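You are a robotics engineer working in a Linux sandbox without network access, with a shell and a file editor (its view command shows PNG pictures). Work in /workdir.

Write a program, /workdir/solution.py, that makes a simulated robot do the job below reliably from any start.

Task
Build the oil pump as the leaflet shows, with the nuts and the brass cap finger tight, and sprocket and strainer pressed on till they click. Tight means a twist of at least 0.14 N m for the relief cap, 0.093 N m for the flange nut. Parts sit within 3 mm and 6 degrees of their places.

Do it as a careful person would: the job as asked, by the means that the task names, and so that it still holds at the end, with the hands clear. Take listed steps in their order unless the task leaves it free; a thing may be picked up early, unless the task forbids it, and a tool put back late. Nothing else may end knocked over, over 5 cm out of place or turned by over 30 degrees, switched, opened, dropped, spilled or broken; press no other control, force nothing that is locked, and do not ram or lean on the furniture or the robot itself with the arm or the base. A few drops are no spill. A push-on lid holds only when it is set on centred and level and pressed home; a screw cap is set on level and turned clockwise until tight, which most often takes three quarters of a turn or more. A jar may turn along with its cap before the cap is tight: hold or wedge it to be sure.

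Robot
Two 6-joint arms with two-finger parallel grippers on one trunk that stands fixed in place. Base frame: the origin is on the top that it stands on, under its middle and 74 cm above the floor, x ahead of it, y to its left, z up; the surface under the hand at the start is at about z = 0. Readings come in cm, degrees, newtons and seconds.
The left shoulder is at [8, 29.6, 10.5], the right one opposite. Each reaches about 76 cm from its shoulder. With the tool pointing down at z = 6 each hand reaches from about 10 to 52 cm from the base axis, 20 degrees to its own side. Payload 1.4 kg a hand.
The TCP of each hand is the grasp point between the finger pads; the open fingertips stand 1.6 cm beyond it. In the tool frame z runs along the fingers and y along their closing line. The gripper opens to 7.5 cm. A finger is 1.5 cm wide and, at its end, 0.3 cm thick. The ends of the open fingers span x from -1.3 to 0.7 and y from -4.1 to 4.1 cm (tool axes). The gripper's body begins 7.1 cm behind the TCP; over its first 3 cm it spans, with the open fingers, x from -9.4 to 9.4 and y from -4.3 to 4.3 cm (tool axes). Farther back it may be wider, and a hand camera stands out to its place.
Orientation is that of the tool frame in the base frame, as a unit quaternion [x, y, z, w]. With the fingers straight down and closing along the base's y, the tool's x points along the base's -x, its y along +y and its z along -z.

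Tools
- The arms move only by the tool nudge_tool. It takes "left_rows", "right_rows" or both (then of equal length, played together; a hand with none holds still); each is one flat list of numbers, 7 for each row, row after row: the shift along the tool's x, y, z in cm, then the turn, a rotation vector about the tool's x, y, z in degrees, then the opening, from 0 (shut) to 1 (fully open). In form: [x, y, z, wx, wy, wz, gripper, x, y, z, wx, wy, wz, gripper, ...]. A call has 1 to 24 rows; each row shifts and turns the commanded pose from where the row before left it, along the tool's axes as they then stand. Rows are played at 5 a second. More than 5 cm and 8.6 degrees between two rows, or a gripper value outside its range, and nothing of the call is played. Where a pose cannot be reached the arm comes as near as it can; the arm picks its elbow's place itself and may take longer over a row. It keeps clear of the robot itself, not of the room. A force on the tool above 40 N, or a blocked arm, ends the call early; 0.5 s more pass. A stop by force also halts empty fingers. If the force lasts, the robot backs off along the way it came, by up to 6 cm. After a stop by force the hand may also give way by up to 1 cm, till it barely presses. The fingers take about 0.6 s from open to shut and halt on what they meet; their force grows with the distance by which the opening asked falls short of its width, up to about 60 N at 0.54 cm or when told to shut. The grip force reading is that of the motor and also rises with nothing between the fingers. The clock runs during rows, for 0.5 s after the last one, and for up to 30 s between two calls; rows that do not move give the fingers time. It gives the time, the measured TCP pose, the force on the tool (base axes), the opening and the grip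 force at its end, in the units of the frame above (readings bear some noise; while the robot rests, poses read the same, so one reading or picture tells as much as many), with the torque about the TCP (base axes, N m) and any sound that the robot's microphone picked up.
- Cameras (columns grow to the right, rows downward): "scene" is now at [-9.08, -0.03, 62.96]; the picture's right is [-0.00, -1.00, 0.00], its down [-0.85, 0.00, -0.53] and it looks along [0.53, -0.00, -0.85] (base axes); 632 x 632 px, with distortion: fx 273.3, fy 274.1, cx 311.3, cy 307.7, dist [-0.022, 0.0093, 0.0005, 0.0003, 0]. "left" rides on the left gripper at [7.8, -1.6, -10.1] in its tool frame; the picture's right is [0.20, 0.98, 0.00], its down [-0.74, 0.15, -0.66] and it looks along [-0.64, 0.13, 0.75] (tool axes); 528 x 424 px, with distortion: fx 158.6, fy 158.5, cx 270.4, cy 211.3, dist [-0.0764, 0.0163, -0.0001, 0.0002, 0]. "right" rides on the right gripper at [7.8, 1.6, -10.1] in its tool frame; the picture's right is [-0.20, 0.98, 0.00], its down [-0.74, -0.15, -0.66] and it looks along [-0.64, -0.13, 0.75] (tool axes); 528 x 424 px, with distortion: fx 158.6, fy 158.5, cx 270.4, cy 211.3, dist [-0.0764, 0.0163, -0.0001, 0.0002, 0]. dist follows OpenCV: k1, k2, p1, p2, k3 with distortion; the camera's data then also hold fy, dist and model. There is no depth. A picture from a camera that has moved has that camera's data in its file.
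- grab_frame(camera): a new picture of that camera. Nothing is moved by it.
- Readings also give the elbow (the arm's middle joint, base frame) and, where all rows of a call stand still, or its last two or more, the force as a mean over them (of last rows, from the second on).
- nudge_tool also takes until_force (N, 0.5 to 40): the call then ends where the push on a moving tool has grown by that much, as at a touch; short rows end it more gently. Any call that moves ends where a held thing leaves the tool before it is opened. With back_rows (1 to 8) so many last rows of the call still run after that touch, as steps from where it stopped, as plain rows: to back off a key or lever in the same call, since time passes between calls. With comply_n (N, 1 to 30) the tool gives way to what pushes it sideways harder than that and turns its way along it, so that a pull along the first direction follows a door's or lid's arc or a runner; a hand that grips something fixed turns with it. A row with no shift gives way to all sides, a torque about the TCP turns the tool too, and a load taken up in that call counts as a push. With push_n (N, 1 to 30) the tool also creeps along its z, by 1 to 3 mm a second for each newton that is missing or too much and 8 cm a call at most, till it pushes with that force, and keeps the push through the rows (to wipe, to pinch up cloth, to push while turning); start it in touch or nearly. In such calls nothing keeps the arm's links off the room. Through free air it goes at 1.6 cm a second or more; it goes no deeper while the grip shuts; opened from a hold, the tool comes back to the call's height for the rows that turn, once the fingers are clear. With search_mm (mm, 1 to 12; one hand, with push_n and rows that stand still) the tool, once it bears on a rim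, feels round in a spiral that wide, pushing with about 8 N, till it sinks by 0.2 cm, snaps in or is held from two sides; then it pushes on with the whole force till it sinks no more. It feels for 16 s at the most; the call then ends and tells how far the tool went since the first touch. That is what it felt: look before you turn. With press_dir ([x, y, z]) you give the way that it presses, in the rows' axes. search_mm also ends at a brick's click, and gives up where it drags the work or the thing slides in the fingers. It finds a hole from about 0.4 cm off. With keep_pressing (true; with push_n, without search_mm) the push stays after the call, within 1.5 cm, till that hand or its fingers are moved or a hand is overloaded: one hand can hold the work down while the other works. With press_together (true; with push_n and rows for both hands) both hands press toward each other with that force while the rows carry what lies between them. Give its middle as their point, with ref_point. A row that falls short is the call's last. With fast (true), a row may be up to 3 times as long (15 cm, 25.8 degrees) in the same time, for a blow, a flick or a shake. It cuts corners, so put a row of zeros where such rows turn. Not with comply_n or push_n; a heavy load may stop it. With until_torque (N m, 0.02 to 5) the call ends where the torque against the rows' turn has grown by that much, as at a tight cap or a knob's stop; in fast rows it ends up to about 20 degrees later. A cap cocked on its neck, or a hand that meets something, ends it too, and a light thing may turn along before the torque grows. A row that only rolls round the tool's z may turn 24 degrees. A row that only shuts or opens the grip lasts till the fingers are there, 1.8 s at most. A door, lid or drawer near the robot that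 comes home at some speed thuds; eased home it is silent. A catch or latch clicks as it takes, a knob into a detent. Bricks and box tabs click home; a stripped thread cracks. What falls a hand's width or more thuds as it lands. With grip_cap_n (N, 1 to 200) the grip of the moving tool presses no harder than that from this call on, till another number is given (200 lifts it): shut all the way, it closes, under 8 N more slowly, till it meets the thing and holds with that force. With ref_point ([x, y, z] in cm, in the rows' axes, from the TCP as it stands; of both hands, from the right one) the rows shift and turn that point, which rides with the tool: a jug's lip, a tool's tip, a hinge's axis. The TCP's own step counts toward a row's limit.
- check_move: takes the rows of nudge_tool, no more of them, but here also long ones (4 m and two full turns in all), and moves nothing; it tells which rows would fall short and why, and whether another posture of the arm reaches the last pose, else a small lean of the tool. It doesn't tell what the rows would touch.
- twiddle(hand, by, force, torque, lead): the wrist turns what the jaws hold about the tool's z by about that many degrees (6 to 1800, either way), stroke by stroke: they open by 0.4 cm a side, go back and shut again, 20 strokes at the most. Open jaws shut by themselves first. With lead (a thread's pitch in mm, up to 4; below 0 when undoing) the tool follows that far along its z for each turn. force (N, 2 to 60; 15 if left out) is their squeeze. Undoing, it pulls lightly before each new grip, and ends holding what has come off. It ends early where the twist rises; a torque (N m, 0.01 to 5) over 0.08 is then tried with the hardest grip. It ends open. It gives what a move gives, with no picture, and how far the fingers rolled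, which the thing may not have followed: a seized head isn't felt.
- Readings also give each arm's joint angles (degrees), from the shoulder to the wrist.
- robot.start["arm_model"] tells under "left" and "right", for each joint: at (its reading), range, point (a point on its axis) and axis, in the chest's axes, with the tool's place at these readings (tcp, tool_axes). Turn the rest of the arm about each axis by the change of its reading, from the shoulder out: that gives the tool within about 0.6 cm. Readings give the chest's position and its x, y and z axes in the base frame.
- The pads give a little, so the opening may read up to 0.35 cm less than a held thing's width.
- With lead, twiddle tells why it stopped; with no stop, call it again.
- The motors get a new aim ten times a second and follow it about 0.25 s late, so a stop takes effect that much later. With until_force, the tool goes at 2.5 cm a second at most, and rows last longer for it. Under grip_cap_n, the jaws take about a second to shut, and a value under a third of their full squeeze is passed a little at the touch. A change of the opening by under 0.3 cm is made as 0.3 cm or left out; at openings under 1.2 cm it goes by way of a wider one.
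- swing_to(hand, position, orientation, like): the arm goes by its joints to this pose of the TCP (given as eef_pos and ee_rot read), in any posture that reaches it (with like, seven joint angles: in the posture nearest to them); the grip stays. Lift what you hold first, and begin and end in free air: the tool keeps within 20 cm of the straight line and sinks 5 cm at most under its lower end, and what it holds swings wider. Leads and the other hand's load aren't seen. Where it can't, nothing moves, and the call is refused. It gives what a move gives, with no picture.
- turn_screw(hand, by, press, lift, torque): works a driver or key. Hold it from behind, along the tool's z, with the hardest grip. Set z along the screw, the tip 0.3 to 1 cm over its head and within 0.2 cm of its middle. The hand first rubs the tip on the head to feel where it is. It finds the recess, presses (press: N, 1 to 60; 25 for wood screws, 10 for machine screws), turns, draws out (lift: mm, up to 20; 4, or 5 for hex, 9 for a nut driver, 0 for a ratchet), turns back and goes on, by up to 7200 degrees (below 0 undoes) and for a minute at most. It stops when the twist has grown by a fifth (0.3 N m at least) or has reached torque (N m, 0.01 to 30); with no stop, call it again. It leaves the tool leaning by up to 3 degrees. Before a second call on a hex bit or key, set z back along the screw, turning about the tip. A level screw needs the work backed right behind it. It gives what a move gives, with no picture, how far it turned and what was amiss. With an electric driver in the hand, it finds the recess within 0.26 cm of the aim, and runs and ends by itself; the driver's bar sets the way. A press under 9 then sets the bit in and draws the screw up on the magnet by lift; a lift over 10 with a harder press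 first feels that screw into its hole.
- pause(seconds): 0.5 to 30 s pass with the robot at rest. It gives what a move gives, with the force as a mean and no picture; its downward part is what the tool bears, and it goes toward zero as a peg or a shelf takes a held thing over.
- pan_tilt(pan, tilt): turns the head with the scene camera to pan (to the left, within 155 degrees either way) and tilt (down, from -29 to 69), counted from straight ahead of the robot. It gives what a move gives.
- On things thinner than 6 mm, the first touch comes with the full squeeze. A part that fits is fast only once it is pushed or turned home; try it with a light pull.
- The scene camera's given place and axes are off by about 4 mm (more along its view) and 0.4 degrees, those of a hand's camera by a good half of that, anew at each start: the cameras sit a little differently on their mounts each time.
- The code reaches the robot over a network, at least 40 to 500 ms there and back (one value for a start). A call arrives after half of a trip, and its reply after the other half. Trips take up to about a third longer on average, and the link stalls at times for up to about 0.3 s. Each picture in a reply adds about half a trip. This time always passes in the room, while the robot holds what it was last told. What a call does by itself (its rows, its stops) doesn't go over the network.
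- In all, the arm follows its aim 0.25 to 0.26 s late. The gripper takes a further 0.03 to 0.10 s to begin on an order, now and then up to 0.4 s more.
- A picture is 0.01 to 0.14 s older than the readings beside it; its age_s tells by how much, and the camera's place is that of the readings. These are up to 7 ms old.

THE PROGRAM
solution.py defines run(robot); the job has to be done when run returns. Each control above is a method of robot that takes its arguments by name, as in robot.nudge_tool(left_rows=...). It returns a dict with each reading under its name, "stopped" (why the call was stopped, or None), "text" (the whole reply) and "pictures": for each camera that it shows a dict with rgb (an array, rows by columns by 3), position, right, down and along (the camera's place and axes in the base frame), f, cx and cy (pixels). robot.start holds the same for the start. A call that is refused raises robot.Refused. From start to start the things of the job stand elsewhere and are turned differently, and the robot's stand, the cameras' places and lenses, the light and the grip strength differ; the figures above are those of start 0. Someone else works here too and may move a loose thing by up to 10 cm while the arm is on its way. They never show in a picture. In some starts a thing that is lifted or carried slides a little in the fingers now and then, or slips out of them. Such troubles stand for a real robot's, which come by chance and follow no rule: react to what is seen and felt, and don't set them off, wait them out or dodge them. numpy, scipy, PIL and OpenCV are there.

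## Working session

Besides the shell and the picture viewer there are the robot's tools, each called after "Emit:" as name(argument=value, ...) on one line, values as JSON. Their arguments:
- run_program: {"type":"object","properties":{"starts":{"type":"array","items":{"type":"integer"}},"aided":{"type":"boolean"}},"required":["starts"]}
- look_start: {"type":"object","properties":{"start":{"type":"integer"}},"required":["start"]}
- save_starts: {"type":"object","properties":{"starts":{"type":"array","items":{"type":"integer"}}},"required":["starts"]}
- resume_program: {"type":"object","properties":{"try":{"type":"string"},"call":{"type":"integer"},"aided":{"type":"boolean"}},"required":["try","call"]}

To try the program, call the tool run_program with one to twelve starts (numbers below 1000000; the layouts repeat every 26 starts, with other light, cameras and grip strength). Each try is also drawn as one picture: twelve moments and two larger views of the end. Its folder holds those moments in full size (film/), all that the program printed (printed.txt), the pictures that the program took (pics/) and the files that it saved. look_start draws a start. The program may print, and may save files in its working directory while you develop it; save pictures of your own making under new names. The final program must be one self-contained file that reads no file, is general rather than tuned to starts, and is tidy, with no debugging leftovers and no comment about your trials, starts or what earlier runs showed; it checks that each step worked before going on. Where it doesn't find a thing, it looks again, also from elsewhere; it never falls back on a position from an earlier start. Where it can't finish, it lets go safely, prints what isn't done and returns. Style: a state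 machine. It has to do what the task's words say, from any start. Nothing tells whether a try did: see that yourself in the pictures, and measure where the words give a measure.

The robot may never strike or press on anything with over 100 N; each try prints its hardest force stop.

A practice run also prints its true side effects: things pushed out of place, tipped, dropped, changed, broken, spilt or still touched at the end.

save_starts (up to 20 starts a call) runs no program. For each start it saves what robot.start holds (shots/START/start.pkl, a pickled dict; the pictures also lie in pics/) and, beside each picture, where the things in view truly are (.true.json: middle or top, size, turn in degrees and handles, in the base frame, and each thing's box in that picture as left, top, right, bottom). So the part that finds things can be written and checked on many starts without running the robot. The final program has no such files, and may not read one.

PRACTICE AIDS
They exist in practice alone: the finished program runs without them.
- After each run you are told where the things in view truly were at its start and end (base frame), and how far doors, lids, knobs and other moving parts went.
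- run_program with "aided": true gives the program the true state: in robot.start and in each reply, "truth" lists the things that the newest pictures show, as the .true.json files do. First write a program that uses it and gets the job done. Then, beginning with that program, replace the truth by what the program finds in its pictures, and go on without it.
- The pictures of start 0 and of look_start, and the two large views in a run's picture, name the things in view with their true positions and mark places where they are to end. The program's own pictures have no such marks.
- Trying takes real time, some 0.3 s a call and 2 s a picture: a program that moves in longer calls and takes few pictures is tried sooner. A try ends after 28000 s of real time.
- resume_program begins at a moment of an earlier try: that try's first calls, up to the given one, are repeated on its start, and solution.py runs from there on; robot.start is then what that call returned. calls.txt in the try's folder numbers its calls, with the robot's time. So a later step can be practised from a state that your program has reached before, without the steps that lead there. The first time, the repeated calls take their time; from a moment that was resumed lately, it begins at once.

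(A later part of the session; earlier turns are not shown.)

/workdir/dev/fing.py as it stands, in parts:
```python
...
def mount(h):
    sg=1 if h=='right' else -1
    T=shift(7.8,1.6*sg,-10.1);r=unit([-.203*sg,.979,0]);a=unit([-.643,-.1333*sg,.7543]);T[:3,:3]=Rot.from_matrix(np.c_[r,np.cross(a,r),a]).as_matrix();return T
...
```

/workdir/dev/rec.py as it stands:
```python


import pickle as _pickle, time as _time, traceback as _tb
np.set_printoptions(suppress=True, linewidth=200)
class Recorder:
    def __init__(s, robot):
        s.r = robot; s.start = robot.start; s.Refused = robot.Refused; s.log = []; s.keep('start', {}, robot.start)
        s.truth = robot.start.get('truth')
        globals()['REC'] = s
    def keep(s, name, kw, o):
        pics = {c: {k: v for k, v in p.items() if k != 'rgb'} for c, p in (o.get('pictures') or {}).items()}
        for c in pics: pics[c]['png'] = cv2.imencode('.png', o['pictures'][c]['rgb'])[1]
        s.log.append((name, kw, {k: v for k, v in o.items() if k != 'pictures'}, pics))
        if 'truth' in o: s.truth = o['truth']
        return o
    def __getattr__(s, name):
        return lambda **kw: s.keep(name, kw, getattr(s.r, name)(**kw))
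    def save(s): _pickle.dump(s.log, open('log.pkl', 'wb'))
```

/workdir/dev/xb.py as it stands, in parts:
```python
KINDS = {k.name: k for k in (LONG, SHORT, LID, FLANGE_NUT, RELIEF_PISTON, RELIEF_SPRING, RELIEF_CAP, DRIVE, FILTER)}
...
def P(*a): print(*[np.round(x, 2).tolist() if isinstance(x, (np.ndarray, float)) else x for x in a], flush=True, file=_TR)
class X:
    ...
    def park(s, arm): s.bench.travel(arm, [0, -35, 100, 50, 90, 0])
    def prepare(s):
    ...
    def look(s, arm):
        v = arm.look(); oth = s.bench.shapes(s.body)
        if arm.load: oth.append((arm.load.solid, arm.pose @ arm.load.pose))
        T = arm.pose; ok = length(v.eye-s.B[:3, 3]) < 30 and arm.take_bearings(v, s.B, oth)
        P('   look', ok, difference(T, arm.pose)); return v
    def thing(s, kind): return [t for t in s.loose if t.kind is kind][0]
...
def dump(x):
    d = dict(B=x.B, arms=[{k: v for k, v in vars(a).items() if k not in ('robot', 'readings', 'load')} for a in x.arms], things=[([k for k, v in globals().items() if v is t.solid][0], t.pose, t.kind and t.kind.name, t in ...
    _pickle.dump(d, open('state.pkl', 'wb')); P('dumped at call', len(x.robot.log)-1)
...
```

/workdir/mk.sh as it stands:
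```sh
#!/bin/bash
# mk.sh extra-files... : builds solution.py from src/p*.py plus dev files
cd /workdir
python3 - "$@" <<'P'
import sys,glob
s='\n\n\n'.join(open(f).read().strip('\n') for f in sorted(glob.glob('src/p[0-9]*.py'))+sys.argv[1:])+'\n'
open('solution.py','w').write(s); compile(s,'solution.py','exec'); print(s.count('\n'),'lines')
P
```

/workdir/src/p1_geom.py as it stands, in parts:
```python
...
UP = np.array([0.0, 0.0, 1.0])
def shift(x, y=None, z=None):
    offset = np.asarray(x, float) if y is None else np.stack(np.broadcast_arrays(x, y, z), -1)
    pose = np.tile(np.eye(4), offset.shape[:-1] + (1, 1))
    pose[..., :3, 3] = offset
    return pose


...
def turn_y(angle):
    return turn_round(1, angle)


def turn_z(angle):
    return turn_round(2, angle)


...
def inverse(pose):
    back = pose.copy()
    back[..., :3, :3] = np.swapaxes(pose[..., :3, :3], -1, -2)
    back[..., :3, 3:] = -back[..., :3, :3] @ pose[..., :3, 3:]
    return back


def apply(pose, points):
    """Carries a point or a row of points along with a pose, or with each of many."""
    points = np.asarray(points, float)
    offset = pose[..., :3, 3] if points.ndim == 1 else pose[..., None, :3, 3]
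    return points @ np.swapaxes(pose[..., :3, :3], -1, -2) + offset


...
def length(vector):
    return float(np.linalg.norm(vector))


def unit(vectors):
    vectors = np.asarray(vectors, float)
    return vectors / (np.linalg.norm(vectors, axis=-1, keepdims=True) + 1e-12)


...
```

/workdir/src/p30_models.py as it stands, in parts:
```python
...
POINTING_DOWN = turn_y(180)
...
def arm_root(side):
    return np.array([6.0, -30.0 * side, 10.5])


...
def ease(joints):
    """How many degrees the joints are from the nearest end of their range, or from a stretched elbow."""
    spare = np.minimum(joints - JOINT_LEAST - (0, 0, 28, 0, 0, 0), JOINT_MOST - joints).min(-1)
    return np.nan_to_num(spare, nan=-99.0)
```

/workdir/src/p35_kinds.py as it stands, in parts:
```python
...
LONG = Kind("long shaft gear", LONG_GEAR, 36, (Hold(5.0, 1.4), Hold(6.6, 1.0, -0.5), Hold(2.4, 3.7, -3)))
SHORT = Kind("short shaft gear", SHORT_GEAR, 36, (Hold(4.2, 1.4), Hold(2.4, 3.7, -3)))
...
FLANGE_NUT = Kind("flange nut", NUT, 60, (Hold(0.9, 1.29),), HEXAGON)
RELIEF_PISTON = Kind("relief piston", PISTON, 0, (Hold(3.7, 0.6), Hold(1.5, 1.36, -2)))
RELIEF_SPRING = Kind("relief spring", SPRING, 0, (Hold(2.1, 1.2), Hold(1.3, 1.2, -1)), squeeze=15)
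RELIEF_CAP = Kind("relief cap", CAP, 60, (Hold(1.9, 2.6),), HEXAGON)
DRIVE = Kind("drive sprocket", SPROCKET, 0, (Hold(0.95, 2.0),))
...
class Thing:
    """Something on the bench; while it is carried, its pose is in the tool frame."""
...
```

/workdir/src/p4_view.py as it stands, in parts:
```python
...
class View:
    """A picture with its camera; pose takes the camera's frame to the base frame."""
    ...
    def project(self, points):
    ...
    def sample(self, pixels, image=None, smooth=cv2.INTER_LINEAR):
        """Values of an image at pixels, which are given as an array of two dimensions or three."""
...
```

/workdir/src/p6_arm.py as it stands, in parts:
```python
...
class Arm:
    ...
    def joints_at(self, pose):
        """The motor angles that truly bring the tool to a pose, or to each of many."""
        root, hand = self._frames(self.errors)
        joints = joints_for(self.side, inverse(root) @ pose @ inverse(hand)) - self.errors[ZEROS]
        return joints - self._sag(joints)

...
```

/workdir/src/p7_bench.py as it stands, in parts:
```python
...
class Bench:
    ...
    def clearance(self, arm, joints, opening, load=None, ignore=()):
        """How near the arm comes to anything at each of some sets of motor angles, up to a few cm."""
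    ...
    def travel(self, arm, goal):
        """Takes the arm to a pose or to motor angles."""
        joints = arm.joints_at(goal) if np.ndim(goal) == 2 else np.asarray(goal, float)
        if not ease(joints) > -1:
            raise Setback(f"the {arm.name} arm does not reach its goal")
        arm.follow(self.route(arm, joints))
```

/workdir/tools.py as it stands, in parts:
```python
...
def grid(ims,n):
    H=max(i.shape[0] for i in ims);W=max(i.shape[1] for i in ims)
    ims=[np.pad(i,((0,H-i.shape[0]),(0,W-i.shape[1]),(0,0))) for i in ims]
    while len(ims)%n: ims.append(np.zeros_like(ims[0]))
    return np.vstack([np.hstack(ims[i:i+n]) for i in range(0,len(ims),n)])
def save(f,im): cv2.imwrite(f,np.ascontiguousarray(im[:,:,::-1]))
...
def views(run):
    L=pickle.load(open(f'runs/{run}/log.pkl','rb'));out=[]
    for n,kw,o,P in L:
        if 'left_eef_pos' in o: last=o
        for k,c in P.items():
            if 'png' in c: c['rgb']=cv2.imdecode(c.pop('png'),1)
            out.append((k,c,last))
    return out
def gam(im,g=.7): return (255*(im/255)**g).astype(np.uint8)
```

```bash
cd /workdir; f(){ tr -d ',' | grep -v "look True" | cut -c1-190; }; sed -n '/^flange nut/,$p' runs/014_start5/trace.txt | f; cat runs/014_start8/trace.txt | f;  sed -n '/^drive/,$p' runs/014_start12/trace.txt | f
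```

```text
flange nut left lean 7.5 [-0.04 0.0 1.95] 3.09 4.5 [65.71 50.94 52.53 66.23 88.14 -4.84] [43.47 30.67 72.37 66.97 88.89 -0.36] 0.28
   see flange nut 0.72 [0.13 0.01 -0.0 0.0 0.0 0.31]
   see flange nut 0.55 [0.01 -0.0 -0.02 0.02 -0.01 0.21]
   miss [0.13 0.06 0.03 0.27 -0.02 0.21]
   grip 1.2 1.29 38.3 [0.11 0.0 0.23]
   inhand 0.52 79 [-0.01 0.0 0.0] [0.0 0.03 -0.0] [0.04 0.02 0.06 0.3 0.98 0.99]
  aligned [0.01 -0.03 1.74 -0.23 -0.07 0.08] ([35.6 2.6 7.8] -45.0 0)
   inhand 0.52 79 [0.0 0.0 0.01] [-0.0 0.02 -0.01] [0.04 0.02 0.06 0.3 0.98 0.99]
[-0.09 0.0 0.85 -0.78 -0.25 0.14] ([35.5 2.6 6.9] -45.0 0)
span -115.0 115.0
0 [0.04 -0.01 0.79 -0.42 -0.55 -89.65] [0.04 -0.05 0.44 -0.63 -0.15 0.22] [-2.0 1.8 1.0 -0.07 -0.02 0.1] 1.2 168.3 []
    back [-0.32 -0.33 0.64 -0.07 0.41 89.04]
([35.5 2.6 6.9] -135.0 0) 5.67
1 [0.19 0.14 0.53 -0.26 -0.44 -89.16] [0.07 -0.03 0.16 -0.51 -0.03 0.53] [3.2 -2.3 3.3 -0.08 -0.01 0.09] 1.24 176.8 []
    back [-0.19 -0.28 0.54 -0.15 0.27 89.19]
2 [0.16 0.12 0.43 -0.32 -0.28 -89.32] [0.04 -0.01 0.12 -0.44 0.05 0.31] [-2.5 1.6 0.4 -0.1 -0.01 0.09] 1.24 184.2 []
    back [-0.19 -0.27 0.46 -0.14 0.28 89.04]
3 [0.08 0.09 0.41 -0.09 -0.41 -89.68] [-0.03 -0.02 0.16 -0.36 -0.18 -0.01] [4.8 -3.5 1.5 -0.04 0.03 -0.02] 1.24 193.6 []
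    back [-0.15 -0.23 0.34 0.15 0.41 89.57]
([35.5 2.6 6.7] 45.0 0) 7.16
4 [0.2 0.28 0.21 -0.1 -0.4 -89.68] [0.19 0.21 0.0 -0.36 -0.24 0.3] [-3.2 2.5 -0.2 -0.02 -0.08 0.08] 1.24 201.2 []
    back [-0.32 -0.2 0.32 0.06 0.16 89.45]
5 [0.13 0.09 0.23 -0.61 -0.31 -89.52] [0.02 -0.01 0.1 -0.59 0.19 0.24] [-1.7 -0.6 0.8 0.0 -0.08 0.1] 1.24 209.8 []
    back [-0.35 -0.05 0.25 0.17 0.41 89.32]
6 [0.13 0.12 0.18 -0.39 -0.1 -89.17] [0.03 0.0 0.12 -0.33 0.17 0.46] [0.6 -1.1 0.7 -0.03 -0.09 0.07] 1.24 218.0 []
    back [-0.21 -0.21 0.25 -0.03 0.22 89.09]
([35.5 2.6 6.5] -135.0 0) 5.94
7 [0.21 0.25 0.09 -0.28 -0.54 -89.14] [0.07 0.08 0.1 -0.6 -0.07 0.54] [0.6 -1.2 2.2 0.02 -0.06 0.11] 1.24 226.5 []
    back [-0.3 -0.17 -0.0 0.01 0.32 89.05]
8 [0.07 0.1 -0.08 -0.64 -0.11 -89.16] [-0.02 -0.01 -0.02 -0.49 0.32 0.47] [-0.5 -0.5 1.9 -0.08 -0.04 0.06] 1.24 234.6 []
    back [-0.27 -0.2 0.02 0.16 0.38 89.22]
9 [0.25 0.26 -0.1 -0.15 -0.58 -89.04] [0.13 0.15 0.03 -0.49 -0.28 0.59] [-4.5 2.8 0.4 0.05 -0.06 0.06] 1.24 243.3 []
    back [-0.37 -0.13 -0.09 0.43 0.4 89.34]
([35.5 2.6 6.3] 45.0 0) 7.7
10 [0.19 0.19 -0.16 -0.22 -0.43 -89.3] [0.05 0.05 0.03 -0.44 -0.04 0.39] [-0.5 2.8 -0.7 -0.08 0.03 -0.05] 1.24 251.4 []
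    back [-0.23 -0.19 -0.12 -0.12 0.36 89.15]
11 [0.15 0.18 -0.14 -0.17 -0.32 -89.42] [0.04 0.06 0.11 -0.33 -0.1 0.21] [1.3 -2.8 1.7 -0.02 -0.04 0.08] 1.24 260.3 []
    back [-0.33 -0.29 -0.16 0.24 0.2 89.07]
the left arm was stopped: stopped in row 7 (left hand): the torque grew by the amount asked; the commanded pose is now the measured one
12 [-0.22 -0.03 -0.25 -0.47 -0.11 -9.41] [0.0 0.0 0.0 0.0 0.0 0.0] [-0.7 0.3 -0.5 0.0 0.04 0.05] 1.3 268.2 ['stopped in row 7 (left hand): the torque grew by the amount asked; the commanded 
3.59 [-0.12 0.07 -0.2 0.28 0.51 4.15] 0.02 1.2 []
([35.5 2.6 6.2] -41.0 0)
1.59 [-0.1 0.08 -0.2 0.13 0.56 2.58] 0.07 1.2 []
-0.41 [-0.1 0.1 -0.23 0.29 0.72 0.86] 0.12 1.2 []
-2.41 [-0.09 0.08 -0.22 0.3 0.81 -0.78] 0.18 1.2 []
([35.5 2.6 6.2] -45.0 0)
-4.41 [-0.1 0.07 -0.23 0.07 0.63 -2.68] 0.17 1.2 []
-6.41 [-0.11 0.05 -0.22 -0.04 0.77 -4.43] 0.18 1.2 []
-8.41 [-0.11 0.05 -0.22 0.08 0.81 -6.43] 0.24 1.2 []
([35.5 2.6 6.2] -50.0 0)
-10.41 [-0.11 0.06 -0.22 0.03 0.8 -8.23] 0.26 1.21 []
-12.41 [-0.11 0.05 -0.22 -0.09 0.94 -9.78] 0.27 1.21 []
-14.41 [-0.1 0.05 -0.22 -0.19 1.07 -11.84] 0.36 1.21 []
([35.5 2.6 6.2] -54.0 0)
-16.41 [-0.1 0.05 -0.22 -0.25 1.05 -13.69] 0.36 1.22 []
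-18.41 [-0.1 0.05 -0.22 -0.31 1.04 -15.28] 0.39 1.22 []
-20.41 [-0.1 0.04 -0.23 -0.42 1.17 -17.14] 0.42 1.23 []
([35.5 2.6 6.2] -58.0 0)
-22.41 [-0.08 0.04 -0.22 -0.45 0.87 -19.39] 0.29 1.23 []
-24.41 [-0.09 0.05 -0.23 -0.35 0.9 -21.46] 0.31 1.23 []
-26.41 [-0.08 0.05 -0.23 -0.38 0.98 -23.11] 0.37 1.23 []
([35.5 2.6 6.2] -64.0 0)
-28.41 [-0.11 0.03 -0.23 -0.61 1.15 -25.08] 0.39 1.24 []
-30.41 [-0.08 0.05 -0.23 -0.57 0.82 -27.16] 0.38 1.25 []
-32.41 [-0.1 0.08 -0.24 -0.35 0.92 -29.29] 0.36 1.27 []
([35.5 2.6 6.2] -66.0 0)
-34.41 [-0.07 0.1 -0.23 -0.43 0.99 -31.59] 0.35 1.29 []
-36.41 [-0.1 0.11 -0.23 -0.46 1.06 -33.47] 0.34 1.31 []
-38.41 [-0.09 0.14 -0.23 -0.38 1.07 -35.75] 0.33 1.32 []
([35.5 2.6 6.2] -67.0 0)
([35.5 2.6 6.2] -67.0 0)
right [-0.35 -0.01 -0.65 -1.72 0.05 2.42 -0.85 -0.38 -0.32 -0.02 -0.81 -0.03 -0.04 0.0 0.16 -0.04 -0.0]
left [1.09 0.63 -0.6 1.37 2.23 0.91 0.87 -0.05 -0.26 0.29 -0.92 -0.05 -0.04 0.03 -0.01 -0.04 0.07]
dumped at call 31
relief piston left lean 15.0 [-0.12 -0.12 4.74] 2.4 3.26 [27.06 52.27 45.04 66.36 88.16 3.33] [43.91 38.33 63.16 62.44 90.68 13.52] 0.98
   see relief piston 0.45 [-0.0 -0.31 0.0 -0.0 -0.0 -0.0]
   see relief piston 0.42 [-0.01 0.0 0.02 0.02 -0.01 -0.0]
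   miss [-0.12 0.06 -0.45 0.29 0.41 0.08]
   grip 0.46 0.6 52.1 [-0.17 0.0 -0.17]
   inhand 0.55 89 [-0.12 -0.01 -0.02] [0.05 -0.65 -0.01] [0.05 0.02 0.06 0.28 0.93 0.3]
  aligned [0.06 0.0 3.39 -0.0 -0.2 -0.06] ([39.3 -2.3 8.0] -75.0 0)
   [0.08 -0.01 3.14 -0.13 -0.3 -0.05] [0.05 0.01 0.38] [1.7 -2.5 3.3 0.09 0.05 -0.03]
   [0.08 -0.01 3.11 -0.51 -0.67 -0.05] [0.04 0.01 0.84] [1.9 -1.5 4.8 0.09 0.03 -0.01]
   [0.08 -0.02 3.1 -0.82 -0.93 -0.06] [0.02 0.02 1.33] [1.4 -0.9 5.6 0.07 0.03 0.01]
   inhand 0.6 87 [-0.05 0.0 -0.01] [-0.02 -0.55 0.0] [0.05 0.02 0.07 0.28 0.87 0.3]
[0.16 -0.04 3.17 -0.88 -1.37 -0.07] ([39.3 -2.2 7.7] -75.0 1)
([38.3 -1.9 6.0] -122.0 102)
relief spring left lean 30.0 [-0.11 0.42 3.06] 3.0 1.76 [73.92 39.65 73.14 35.58 93.17 10.99] [47.16 24.93 86.0 41.52 102.61 28.81] 3.75
   see relief spring 0.79 [0.18 -0.48 -0.01 -0.0 -0.0 0.0]
   see relief spring 0.72 [0.12 -0.16 -0.17 -0.01 0.02 -0.0]
   miss [0.04 -0.01 0.11 0.08 0.13 -0.09]
   grip 1.13 1.2 19.8 [0.21 0.0 -0.03]
   inhand 0.76 74 [0.05 0.03 -0.01] [-0.07 0.06 0.05] [0.04 0.02 0.06 0.29 0.93 0.3]
  aligned [-0.01 -0.01 2.43 -0.04 0.1 0.03] ([38.7 -2.1 8.5] 62.0 0)
   [0.02 -0.03 2.13 -0.18 -0.0 0.1] [-0.13 -0.14 0.15] [0.3 -0.2 0.7 0.04 0.05 -0.01]
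   [0.04 -0.05 2.08 -0.18 -0.03 0.09] [-0.08 -0.15 0.5] [1.9 -2.7 5.9 0.05 0.08 0.03]
   [0.04 -0.05 2.06 -0.45 -0.26 0.05] [-0.1 -0.15 0.87] [0.8 -1.4 5.8 0.11 0.11 0.0]
   [0.18 -0.18 2.11 -1.04 -0.88 0.08] [-0.03 -0.3 1.32] [3.5 -3.0 5.1 0.09 0.08 -0.05]
   inhand 0.74 76 [0.02 0.01 -0.0] [-0.03 0.08 0.03] [0.04 0.02 0.06 0.29 0.96 0.3]
[0.23 -0.16 2.16 -0.9 -0.87 0.07] ([38.9 -2.3 8.2] 62.0 1)
([20.7 -0.9 0.6] 82.0 90)
dumped at call 89
relief cap left lean 37.5 [-0.01 -0.02 1.56] 4.4 2.74 [73.1 54.51 52.87 33.16 78.35 -11.13] [43.76 18.07 102.34 20.04 86.6 -0.64] 0.35
   see relief cap 0.8 [0.14 -0.27 -0.03 0.0 -0.0 0.41]
   see relief cap 0.5 [0.01 -0.11 -0.06 0.02 -0.03 -0.19]
   miss [0.02 -0.04 0.07 0.08 0.08 0.31]
   grip 2.58 2.6 36.6 [0.17 0.0 0.02]
   inhand 0.72 71 [-0.06 0.0 -0.0] [-0.02 0.27 0.02] [0.04 0.02 0.05 0.29 0.84 0.76]
  aligned [0.04 0.02 3.12 0.04 -0.2 0.06] ([39.0 -2.1 9.3] -105.0 0)
   [0.15 -0.08 3.05 -0.22 -0.5 0.08] [-0.08 0.24 -0.16] [0.3 -0.3 -0.4 0.05 0.02 0.01]
   [-0.01 -0.01 2.61 -0.1 -0.3 0.1] [-0.17 0.26 -0.2] [0.3 -0.6 -0.5 0.05 0.02 -0.03]
   [0.06 -0.07 2.34 -0.36 -0.57 0.1] [-0.09 0.23 -0.06] [2.0 -2.1 2.3 0.07 0.04 0.01]
   [0.13 -0.18 2.02 -0.5 -0.67 0.05] [-0.05 0.09 0.02] [1.4 1.3 0.6 0.0 0.01 0.02]
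   [0.21 -0.21 1.88 -0.69 -1.0 0.13] [0.04 0.06 0.28] [-0.2 0.5 1.6 0.06 0.03 -0.01]
   [0.25 -0.21 1.83 -0.66 -1.08 0.19] [0.14 0.12 0.63] [0.3 0.4 4.0 0.13 0.16 0.02]
   [0.25 -0.24 1.81 -0.66 -1.05 0.16] [0.07 0.02 1.01] [0.8 -0.4 6.6 0.15 0.14 0.0]
   inhand 0.76 71 [-0.01 0.0 0.0] [-0.01 0.09 0.02] [0.04 0.02 0.05 0.29 0.84 0.75]
[0.24 -0.27 1.88 -0.6 -0.84 0.04] ([39.2 -2.4 8.1] -105.0 2)
span -45.0 85.0
0 [0.07 -0.33 1.84 0.02 -0.93 -40.12] [0.18 -0.21 0.37 -0.2 -0.83 -0.09] [-5.3 2.9 -1.0 -0.01 -0.05 0.09] 2.58 134.2 []
    back [0.15 0.12 2.07 0.1 -0.02 80.07]
([42.5 -10.3 1.4] 114.0 90) 5.17
1 [-0.2 -0.19 1.58 0.25 0.16 -40.08] [-0.05 -0.08 0.12 0.18 -0.13 0.09] [-1.4 0.6 -0.9 -0.01 -0.07 0.07] 0.0 142.3 []
    back [0.22 0.28 1.97 0.03 -0.08 79.89]
2 [-0.26 -0.34 1.57 -0.12 -0.13 -40.2] [-0.18 -0.26 0.09 -0.17 -0.15 -0.16] [-5.1 3.0 -1.7 0.0 -0.09 0.06] 0.0 149.4 []
    back [0.21 0.3 2.03 0.05 0.16 80.11]
3 [-0.16 -0.17 1.52 0.18 -0.18 -39.89] [-0.03 -0.05 0.07 0.06 -0.27 0.22] [-3.6 1.2 -1.4 0.03 -0.1 0.08] 0.0 157.4 []
    back [0.17 0.19 2.03 -0.22 0.23 80.18]
([42.8 -10.7 1.3] 128.0 90) 3.66
4 [-0.17 -0.18 1.42 0.21 -0.24 -40.04] [-0.04 -0.04 0.04 0.02 -0.46 0.13] [-4.3 2.0 -1.8 0.01 -0.07 0.03] 0.0 165.1 []
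    back [0.3 0.26 1.92 -0.2 0.25 80.27]
5 [-0.21 -0.07 1.39 0.23 -0.28 -40.2] [-0.09 0.05 0.01 0.08 -0.38 -0.09] [-5.4 2.8 -1.8 -0.02 -0.03 0.06] 0.0 172.8 []
    back [0.1 0.15 1.94 -0.07 0.36 80.04]
6 [-0.03 -0.18 1.48 -0.21 -0.6 -40.14] [0.04 -0.09 0.13 -0.44 -0.49 -0.05] [-2.8 2.0 -1.3 0.02 -0.04 0.05] 0.0 180.3 []
    back [0.17 0.09 1.83 -0.44 0.27 79.82]
([42.8 -10.7 1.3] 128.0 90) 3.36
7 [-0.21 -0.09 1.41 0.02 -0.02 -40.04] [-0.08 -0.03 0.11 -0.09 -0.17 0.06] [-6.3 2.4 -2.2 0.04 -0.05 0.1] 0.0 188.3 []
    back [0.27 0.37 1.8 0.03 0.33 80.2]
8 [-0.3 -0.33 1.34 -0.2 -0.09 -40.22] [-0.17 -0.21 0.06 -0.26 -0.06 -0.11] [-5.7 2.8 -1.7 -0.01 -0.05 0.02] 0.0 195.4 []
    back [0.24 0.18 1.81 0.01 0.2 80.08]
9 [-0.17 -0.17 1.26 -0.02 -0.03 -40.3] [-0.04 -0.05 0.01 -0.07 -0.07 -0.19] [-5.5 2.6 -1.6 0.01 -0.09 0.03] 0.0 203.0 []
    back [0.16 0.17 1.77 0.09 0.17 79.87]
([42.8 -10.7 1.3] 128.0 90) 3.77
10 [-0.16 -0.2 1.29 -0.08 -0.17 -40.34] [-0.03 -0.05 0.11 -0.23 -0.25 -0.15] [-2.9 2.7 0.9 0.01 0.0 0.04] 0.0 210.6 []
    back [0.11 0.15 1.68 -0.35 0.22 79.96]
11 [-0.2 -0.19 1.22 0.23 -0.03 -40.27] [-0.07 -0.08 0.04 0.16 -0.16 -0.16] [-6.2 2.9 -1.6 -0.04 -0.06 0.06] 0.0 218.6 []
    back [0.1 0.11 1.81 -0.09 0.23 80.04]
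12 [-0.14 -0.25 1.3 -0.02 -0.32 -40.29] [-0.05 -0.14 0.15 -0.18 -0.26 -0.11] [-5.0 1.3 -1.3 -0.01 -0.06 0.05] 0.0 225.6 []
    back [0.11 0.07 1.83 -0.12 0.25 79.81]
([42.8 -10.7 1.3] 128.0 90) 3.58
13 [-0.32 -0.34 1.27 -0.03 -0.09 -40.36] [-0.18 -0.2 0.16 -0.08 -0.19 -0.24] [1.9 -2.6 0.6 0.02 0.07 0.07] 0.0 233.8 []
    back [0.09 0.12 1.73 -0.04 0.22 79.94]
14 [-0.2 -0.11 1.27 0.01 -0.43 -40.08] [-0.11 -0.01 0.19 -0.18 -0.37 0.08] [-1.3 -1.0 -0.4 0.06 -0.01 0.06] 0.0 241.2 []
    back [0.13 0.15 1.58 -0.13 0.4 80.02]
15 [-0.24 -0.33 1.29 -0.04 -0.29 -40.12] [-0.12 -0.2 0.25 -0.18 -0.3 -0.02] [2.9 -1.3 0.7 0.03 0.08 0.06] 0.0 248.7 []
    back [0.07 0.14 1.7 -0.33 0.35 80.08]
([42.8 -10.7 1.3] 128.0 90) 3.7
93.09 [0.98 -1.68 0.71 -4.52 0.78 92.85] 0.02 0.0 []
([42.8 -10.7 1.3] 128.0 90)
91.09 [0.35 -0.75 0.97 -1.85 0.4 90.92] 0.01 0.0 []
89.09 [-0.03 -0.2 1.14 0.19 0.14 89.25] 0.01 0.0 []
87.09 [-0.08 -0.03 1.02 0.41 -0.02 87.25] -0.02 0.0 []
([42.8 -10.7 1.3] 128.0 90)
85.09 [-0.04 -0.07 1.06 0.21 0.03 85.05] 0.01 0.0 []
83.09 [-0.02 -0.04 1.07 0.44 -0.06 83.45] 0.01 0.0 []
81.09 [-0.02 -0.02 1.09 0.45 -0.11 81.34] 0.0 0.0 []
([42.8 -10.7 1.3] 128.0 90)
79.09 [-0.02 0.04 1.15 0.45 -0.26 79.23] 0.01 0.0 []
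77.09 [-0.1 -0.1 1.09 0.57 -0.26 76.78] 0.03 0.0 []
75.09 [-0.11 -0.12 1.07 0.54 0.0 75.07] 0.0 0.0 []
([42.8 -10.7 1.3] 128.0 90)
73.09 [-0.08 -0.07 1.22 0.37 -0.22 73.22] 0.01 0.0 []
71.09 [-0.09 -0.05 1.16 0.0 -0.17 71.15] 0.02 0.0 []
69.09 [-0.14 -0.09 1.14 0.32 -0.0 68.91] 0.03 0.0 []
([42.8 -10.7 1.3] 128.0 90)
67.09 [-0.12 -0.11 1.13 0.18 -0.27 66.97] 0.02 0.0 []
65.09 [-0.12 -0.02 1.13 0.46 -0.04 65.23] 0.03 0.0 []
63.09 [-0.08 -0.09 1.16 0.35 0.12 63.02] 0.02 0.0 []
([42.8 -10.7 1.3] 128.0 90)
61.09 [-0.16 -0.07 1.08 0.47 -0.0 60.92] 0.04 0.0 []
59.09 [-0.1 -0.09 1.11 0.04 -0.17 59.14] 0.04 0.0 []
57.09 [-0.19 -0.05 1.18 0.41 -0.1 56.96] 0.02 0.0 []
([42.8 -10.7 1.3] 128.0 90)
55.09 [-0.11 -0.1 1.1 0.34 -0.35 55.19] 0.02 0.0 []
53.09 [-0.1 -0.06 1.13 0.31 0.12 53.11] 0.05 0.0 []
51.09 [-0.11 -0.15 1.2 0.14 -0.09 51.3] 0.04 0.0 []
([42.8 -10.7 1.3] 128.0 90)
([42.8 -10.7 1.3] 128.0 90)
drive sprocket left lean 15.0 [-0.05 -0.17 1.99] 3.8 4.06 [4.91 42.42 69.81 54.05 89.52 -0.35] [34.59 25.76 79.76 60.64 90.29 4.06] 0.12
   see drive sprocket 0.37 [-0.47 -0.29 0.0 -0.0 0.0 0.0]
   see drive sprocket 0.36 [-0.04 0.0 0.01 -0.01 0.04 -0.0]
   miss [0.02 0.02 0.07 0.17 0.01 0.14]
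   grip 2.07 2.0 34.6 [0.07 0.0 0.03]
   inhand 0.37 242 [0.02 -0.01 0.01] [0.03 -0.05 -0.05] [0.04 0.02 0.06 0.29 0.72 0.26]
  aligned [0.01 0.06 1.68 0.18 0.15 0.04] ([39.1 6.7 9.4] -107.0 0)
   [-0.01 0.08 1.35 0.24 0.24 0.05] [-0.02 0.26 -0.16] [-0.1 -0.1 -0.9 0.03 0.07 0.05]
   [-0.05 0.02 1.05 0.25 0.24 -0.07] [-0.07 0.19 -0.16] [0.5 -1.3 0.6 0.01 0.03 -0.02]
   [-0.09 0.05 0.71 0.25 0.24 -0.06] [-0.1 0.23 -0.2] [1.0 -0.5 -0.7 0.01 0.03 -0.01]
   [-0.04 0.02 0.41 0.25 0.24 -0.06] [-0.05 0.2 -0.2] [0.7 -1.3 0.0 0.02 0.03 -0.02]
   [-0.02 0.01 0.15 0.26 0.25 -0.06] [-0.03 0.18 -0.16] [2.4 -2.0 2.4 0.0 0.01 0.0]
   [-0.02 -0.0 0.15 0.21 0.15 -0.06] [-0.03 0.17 0.14] [2.0 -1.6 3.1 -0.05 -0.06 -0.02]
   [-0.02 -0.01 0.13 0.12 0.04 -0.07] [-0.04 0.17 0.42] [4.2 -2.2 6.4 0.0 -0.01 -0.04]
   [-0.04 -0.03 0.13 -0.04 -0.04 -0.09] [-0.04 0.18 0.71] [2.6 -1.1 5.8 0.01 0.01 -0.03]
   [-0.04 -0.02 0.12 -0.14 -0.23 -0.02] [-0.05 0.18 1.0] [2.4 -1.4 7.3 0.09 0.11 -0.01]
   inhand 0.3 240 [-0.01 -0.01 -0.01] [0.02 -0.26 -0.04] [0.04 0.02 0.06 0.29 0.77 0.27]
[-0.03 -0.03 0.16 -0.31 -0.41 0.05] ([39.0 6.6 7.9] -107.0 0)
8 [-0.02 -0.03 0.13 -0.51 -0.7 0.05] [2.2 -2.3 7.1 0.12 0.12 -0.03] 178.6 []
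([39.0 6.6 7.9] -107.0 0)
12 [-0.05 -0.07 0.06 -1.29 -1.8 -0.03] [-0.4 1.1 11.7 0.0 0.06 -0.03] 181.3 []
([39.0 6.6 7.9] -107.0 1)
16 [-0.04 -0.04 -0.05 -1.66 -2.29 -0.03] [0.2 0.0 15.4 0.1 0.14 0.0] 184.4 ['heard: snap']
([39.0 6.6 7.8] -107.0 0)
20 [-0.0 -0.06 -0.08 -2.25 -3.09 0.04] [-0.8 1.2 18.4 0.22 0.17 0.07] 187.4 []
([39.0 6.6 7.8] -107.0 0)
25 [-0.02 -0.1 -0.15 -2.72 -3.92 0.12] [-3.6 3.2 23.6 0.15 0.15 0.04] 190.4 []
   look False [0.0 0.0 0.0 0.0 0.0 0.0]
([39.0 6.6 7.8] -107.0 0)
30 [-0.03 -0.08 -0.55 -3.13 -4.53 0.08] [-5.3 3.4 27.2 0.24 0.13 0.04] 193.4 []
   look False [0.0 0.0 0.0 0.0 0.0 0.0]
([39.0 6.6 7.8] -108.0 0)
```

```bash
cd /workdir && cat > tmp/a.py <<'E'
from lib import *
ims=[]
def crop(c,box=(200,120,340,260),sc=2.8): 
    im=c['rgb'][box[1]:box[3],box[0]:box[2]][::-1,::-1];return cv2.resize(gam(im),None,fx=sc,fy=sc,interpolation=cv2.INTER_CUBIC)
for run in ('014_start8','014_start12','014_start5'):
    V=views(run);last=9
    for i,(k,c,o) in enumerate(V):
        if i>12 and o['left_gripper_force']>10 and V[i-1][2]['left_gripper_force']<5:
            if run=='014_start5' and i<30: continue
            if run=='014_start12' and i<30: continue
            ims+=[crop(V[i-1][1],(215,110,315,210),3),crop(c,(215,120,315,220),3),crop(V[i+2][1],(215,120,315,220),3)]
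ims=[ims[3*j+i] for i in range(3) for j in range(len(ims)//3)]
save('tmp/a.png',grid(ims,len(ims)//3))
E
python3 tmp/a.py
```

```text
(no output)
```

View /workdir/tmp/a.png

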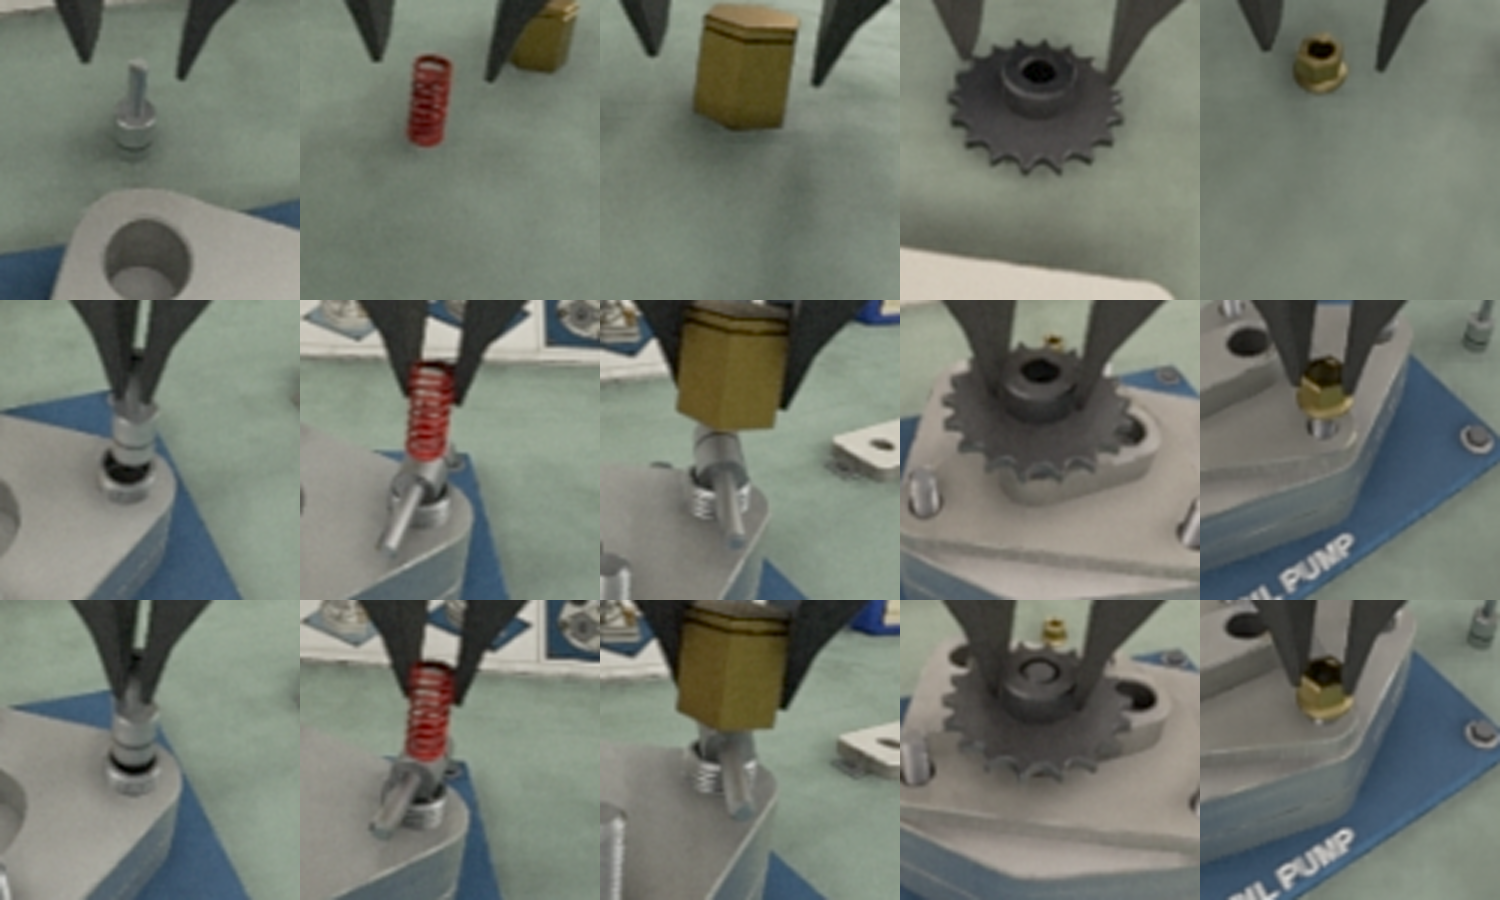

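```bash
cd /workdir && cat > dev/x3.py <<'E'
def go(x):
    x.prepare(); rng = np.random.default_rng(0); out = []
    for arm in x.arms:
        arm.opening = 7.5
        for kind in KINDS.values():
            t = x.thing(kind)
            if min(x.arms, key=lambda a: abs(length(t.middle-arm_root(a.side))-42)) is not arm: continue
            N = 60000; rad = length(t.solid.most-t.solid.least)/2
            az = rng.uniform(0, 360, N); el = rng.uniform(0, 75, N); d = rng.uniform(3.5, 9, N)+rad*.9
            eye = t.middle+d[:, None]*np.c_[np.cos(np.radians(el))*np.cos(np.radians(az)), np.cos(np.radians(el))*np.sin(np.radians(az)), np.sin(np.radians(el))]
            T = shift(eye) @ turn_z(az+180+rng.uniform(-25, 25, N)) @ turn_y(-rng.uniform(5, 65, N)) @ POINTING_DOWN @ shift(-arm.mount[:3, 3])
            p = apply(inverse(T @ arm.mount), t.middle); ok = (p[:, 2] > 0) & (np.abs(p[:, 0]) < .6*p[:, 2]) & (p[:, 1] > -.7*p[:, 2]) & (p[:, 1]+rad < .25*p[:, 2])
            q = arm.joints_at(T); ok &= ease(q) > 5; i = np.flatnonzero(ok)[:5000]; i = i[x.bench.clearance(arm, q[i], 7.5) > .8]
            chosen = []; sc = -d[i]
            for k in range(7):
                j = i[sc.argmax()]; chosen.append(j); sc = sc-6*np.exp(-np.sum((unit(eye[i]-t.middle)-unit(eye[j]-t.middle))**2, 1)/.4)
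            for j in sorted(chosen, key=lambda j: q[j, 5]):
                try: x.bench.travel(arm, q[j])
                except Setback as e: P(str(e)); continue
                v = arm.look(); out.append((kind.name, v.rgb, v.pose, v.usable, v.focal, v.centre, v.lens, t.pose))
        x.park(arm)
    _pickle.dump(out, open('close.pkl', 'wb'))
E
./mk.sh dev/rec.py dev/xb.py dev/x3.py
```

```text
1318 lines
```

Emit:
run_program(starts=[5,8,12], aided=true)

```text
start 5: the program ran to its end; ended at 224 s after 137 calls; force stops 0; side effects: none; picture: runs/015_start5/film.png
truly, at the start (base frame, cm): long shaft gear middle [24.0, 29.6, 3.7], turned -173.0 degrees; short shaft gear middle [34.3, 22.9, 2.4], turned -34.0 degrees; pump cover middle [17.2, -3.8, 1.1], turned -3.0 degrees; relief piston middle [38.8, -9.6, 2.1], turned 21.0 degrees; relief spring middle [31.5, -39.0, 1.3], turned 174.0 degrees; flange nut middle [26.3, -12.6, 0.6], turned -72.0 degrees; flange nut middle [20.4, -16.5, 0.6], turned -150.0 degrees; flange nut middle [20.4, -23.5, 0.6], turned 163.0 degrees; relief cap middle [21.9, -29.7, 1.5], turned 11.0 degrees; drive sprocket middle [32.1, 37.6, 0.7], turned 127.0 degrees; oil strainer middle [49.3, 26.2, 1.6], turned -147.0 degrees; leaflet middle [70.1, 6.9, 13.3], turned -87.0 degrees; engine oil bottle middle [73.0, -55.0, 10.2], turned -89.0 degrees
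truly, at the end (base frame, cm): long shaft gear middle [24.0, 29.6, 3.7], turned -173.0 degrees; short shaft gear middle [34.3, 22.9, 2.4], turned -34.0 degrees; pump cover middle [25.8, 1.2, 1.1], turned -6.0 degrees; relief piston middle [38.8, -9.6, 2.1], turned 21.0 degrees; relief spring middle [31.5, -39.0, 1.3], turned 174.0 degrees; flange nut middle [26.3, -12.6, 0.6], turned -72.0 degrees; flange nut middle [20.4, -16.5, 0.6], turned -150.0 degrees; flange nut middle [20.4, -23.5, 0.6], turned 163.0 degrees; relief cap middle [21.9, -29.7, 1.5], turned 11.0 degrees; drive sprocket middle [32.1, 37.6, 0.7], turned 127.0 degrees; oil strainer middle [49.3, 26.2, 1.6], turned -147.0 degrees

start 8: the program ran to its end; ended at 242 s after 144 calls; force stops 0; side effects: none; picture: runs/015_start8/film.png
truly, at the start (base frame, cm): long shaft gear middle [51.7, 39.9, 3.7], turned 145.0 degrees; short shaft gear middle [52.9, 25.7, 2.4], turned 27.0 degrees; pump cover middle [26.6, 7.8, 1.1], turned -131.0 degrees; relief piston middle [51.1, 6.1, 2.1], turned -69.0 degrees; relief spring middle [21.4, -20.6, 1.3], turned 13.0 degrees; flange nut middle [30.9, -8.8, 0.6], turned 29.0 degrees; flange nut middle [23.2, -9.1, 0.6], turned 111.0 degrees; flange nut middle [38.0, -18.4, 0.6], turned -159.0 degrees; relief cap middle [21.6, -28.3, 1.5], turned -148.0 degrees; drive sprocket middle [31.8, 26.1, 0.7], turned 77.0 degrees; oil strainer middle [41.3, 42.4, 1.6], turned 126.0 degrees; leaflet middle [69.7, -3.0, 13.3], turned -87.0 degrees; engine oil bottle middle [73.0, -55.0, 10.2], turned -89.0 degrees
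truly, at the end (base frame, cm): long shaft gear middle [51.7, 39.9, 3.7], turned 145.0 degrees; short shaft gear middle [52.9, 25.7, 2.4], turned 27.0 degrees; pump cover middle [26.6, 7.8, 1.1], turned -131.0 degrees; relief piston middle [51.1, 6.1, 2.1], turned -69.0 degrees; relief spring middle [21.4, -20.6, 1.3], turned 13.0 degrees; flange nut middle [30.9, -8.8, 0.6], turned 29.0 degrees; flange nut middle [23.2, -9.1, 0.6], turned 111.0 degrees; flange nut middle [38.0, -18.4, 0.6], turned -159.0 degrees; relief cap middle [21.6, -28.3, 1.5], turned -148.0 degrees; drive sprocket middle [31.8, 26.1, 0.7], turned 77.0 degrees; oil strainer middle [41.3, 42.4, 1.6], turned 126.0 degrees

start 12: the program ran to its end; ended at 233 s after 138 calls; force stops 0; side effects: none; picture: runs/015_start12/film.png
truly, at the start (base frame, cm): long shaft gear middle [22.7, 36.6, 3.7], turned 77.0 degrees; short shaft gear middle [40.7, 18.1, 2.4], turned -125.0 degrees; pump cover middle [21.0, 19.6, 1.1], turned 51.0 degrees; relief piston middle [29.6, -4.9, 2.1], turned -158.0 degrees; relief spring middle [34.0, -37.9, 1.3], turned -53.0 degrees; flange nut middle [51.5, 0.8, 0.6], turned -133.0 degrees; flange nut middle [15.3, 1.6, 0.6], turned -58.0 degrees; flange nut middle [23.6, -14.2, 0.6], turned 127.0 degrees; relief cap middle [44.6, -34.5, 1.5], turned 13.0 degrees; drive sprocket middle [51.7, 25.8, 0.7], turned -80.0 degrees; oil strainer middle [21.4, -1.3, 1.6], turned -111.0 degrees; leaflet middle [68.4, -1.5, 13.3], turned -91.0 degrees; engine oil bottle middle [73.0, -55.0, 10.2], turned -89.0 degrees
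truly, at the end (base frame, cm): long shaft gear middle [22.7, 36.6, 3.7], turned 77.0 degrees; short shaft gear middle [40.7, 18.1, 2.4], turned -125.0 degrees; pump cover middle [21.0, 19.6, 1.1], turned 51.0 degrees; relief piston middle [29.6, -4.9, 2.1], turned -158.0 degrees; relief spring middle [34.0, -37.9, 1.3], turned -53.0 degrees; flange nut middle [51.5, 0.8, 0.6], turned -133.0 degrees; flange nut middle [15.3, 1.6, 0.6], turned -58.0 degrees; flange nut middle [23.6, -14.2, 0.6], turned 127.0 degrees; relief cap middle [44.6, -34.5, 1.5], turned 13.0 degrees; drive sprocket middle [51.7, 25.8, 0.7], turned -80.0 degrees; oil strainer middle [21.4, -1.5, 1.6], turned -109.0 degrees
```

```bash
cd /workdir; grep -hv "look\|^left\|^right" runs/015_*/trace.txt | sort | uniq -c; cat >> lib.py <<'E'
def closeups(run):
    out={}
    for n,rgb,pose,us,f,c,l,T in pickle.load(open(f'runs/{run}/close.pkl','rb')):
        v=View(dict(rgb=rgb,f=f[0],fy=f[1],cx=c[0]+.5,cy=c[1]+.5,dist=l,position=pose[:3,3],right=pose[:3,0],down=pose[:3,1],along=pose[:3,2]));v.usable=us
        out.setdefault(n,(T,[]))[1].append(v)
    return out
def lookat(v,p,rad,n=250,g=.7):
    a=unit(p-v.eye);r=unit(np.cross(a,UP));d=np.cross(a,r);u=np.linspace(-rad,rad,n)
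    return gam(np.clip(v.sample(v.project(p+u[None,:,None]*r+u[:,None,None]*d),v.rgb,cv2.INTER_CUBIC),0,255),g)
E
python3 - <<'E'
from lib import *
C=[closeups(f'015_start{s}') for s in (5,8,12)];ims=[]
for k in (RELIEF_PISTON,RELIEF_SPRING,RELIEF_CAP,FLANGE_NUT,DRIVE,SHORT):
    L=[]
    for c in C:
        T,vs=c[k.name];m=Thing(k.solid,T).middle
        L+=[(unit(v.eye-m)[2],v,m) for v in vs]
    L.sort(key=lambda e:e[0])
    ims+=[lookat(L[i][1],L[i][2],length(k.solid.most-k.solid.least)/2*.9+.5,240) for i in np.linspace(0,len(L)-1,6).astype(int)]
save('tmp/a.png',grid(ims,6))
E
```

```text
     29 the left arm has no free way
      8 the right arm has no free wayTraceback (most recent call last):
  File "<stdin>", line 6, in <module>
KeyError: 'relief piston'
```

View /workdir/tmp/a.png

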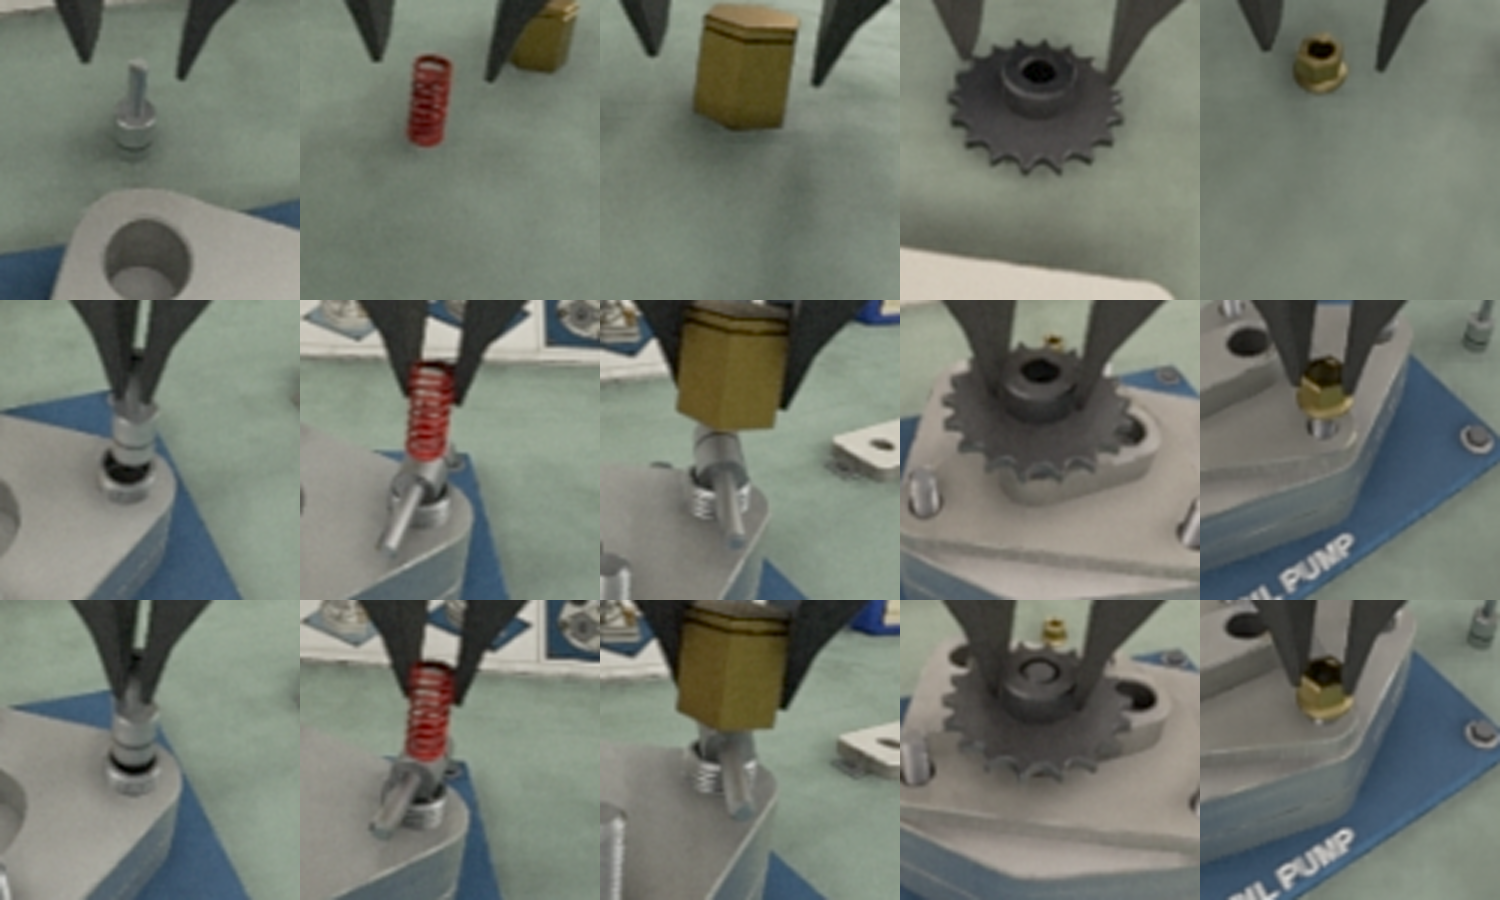

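```bash
cd /workdir && python3 - <<'E'
from lib import *
C=[closeups(f'015_start{s}') for s in (5,8,12)];ims=[]
for k in (RELIEF_PISTON,RELIEF_SPRING,RELIEF_CAP,FLANGE_NUT,DRIVE,LONG):
    L=[]
    for c in C:
        if k.name not in c: continue
        T,vs=c[k.name];m=Thing(k.solid,T).middle
        L+=[(unit(v.eye-m)[2],v,m) for v in vs]
    L.sort(key=lambda e:e[0])
    ims+=[lookat(L[i][1],L[i][2],length(k.solid.most-k.solid.least)/2*.9+.5,240) for i in np.linspace(0,len(L)-1,6).astype(int)]
save('tmp/a.png',grid(ims,6))
E
```

```text
(no output)
```

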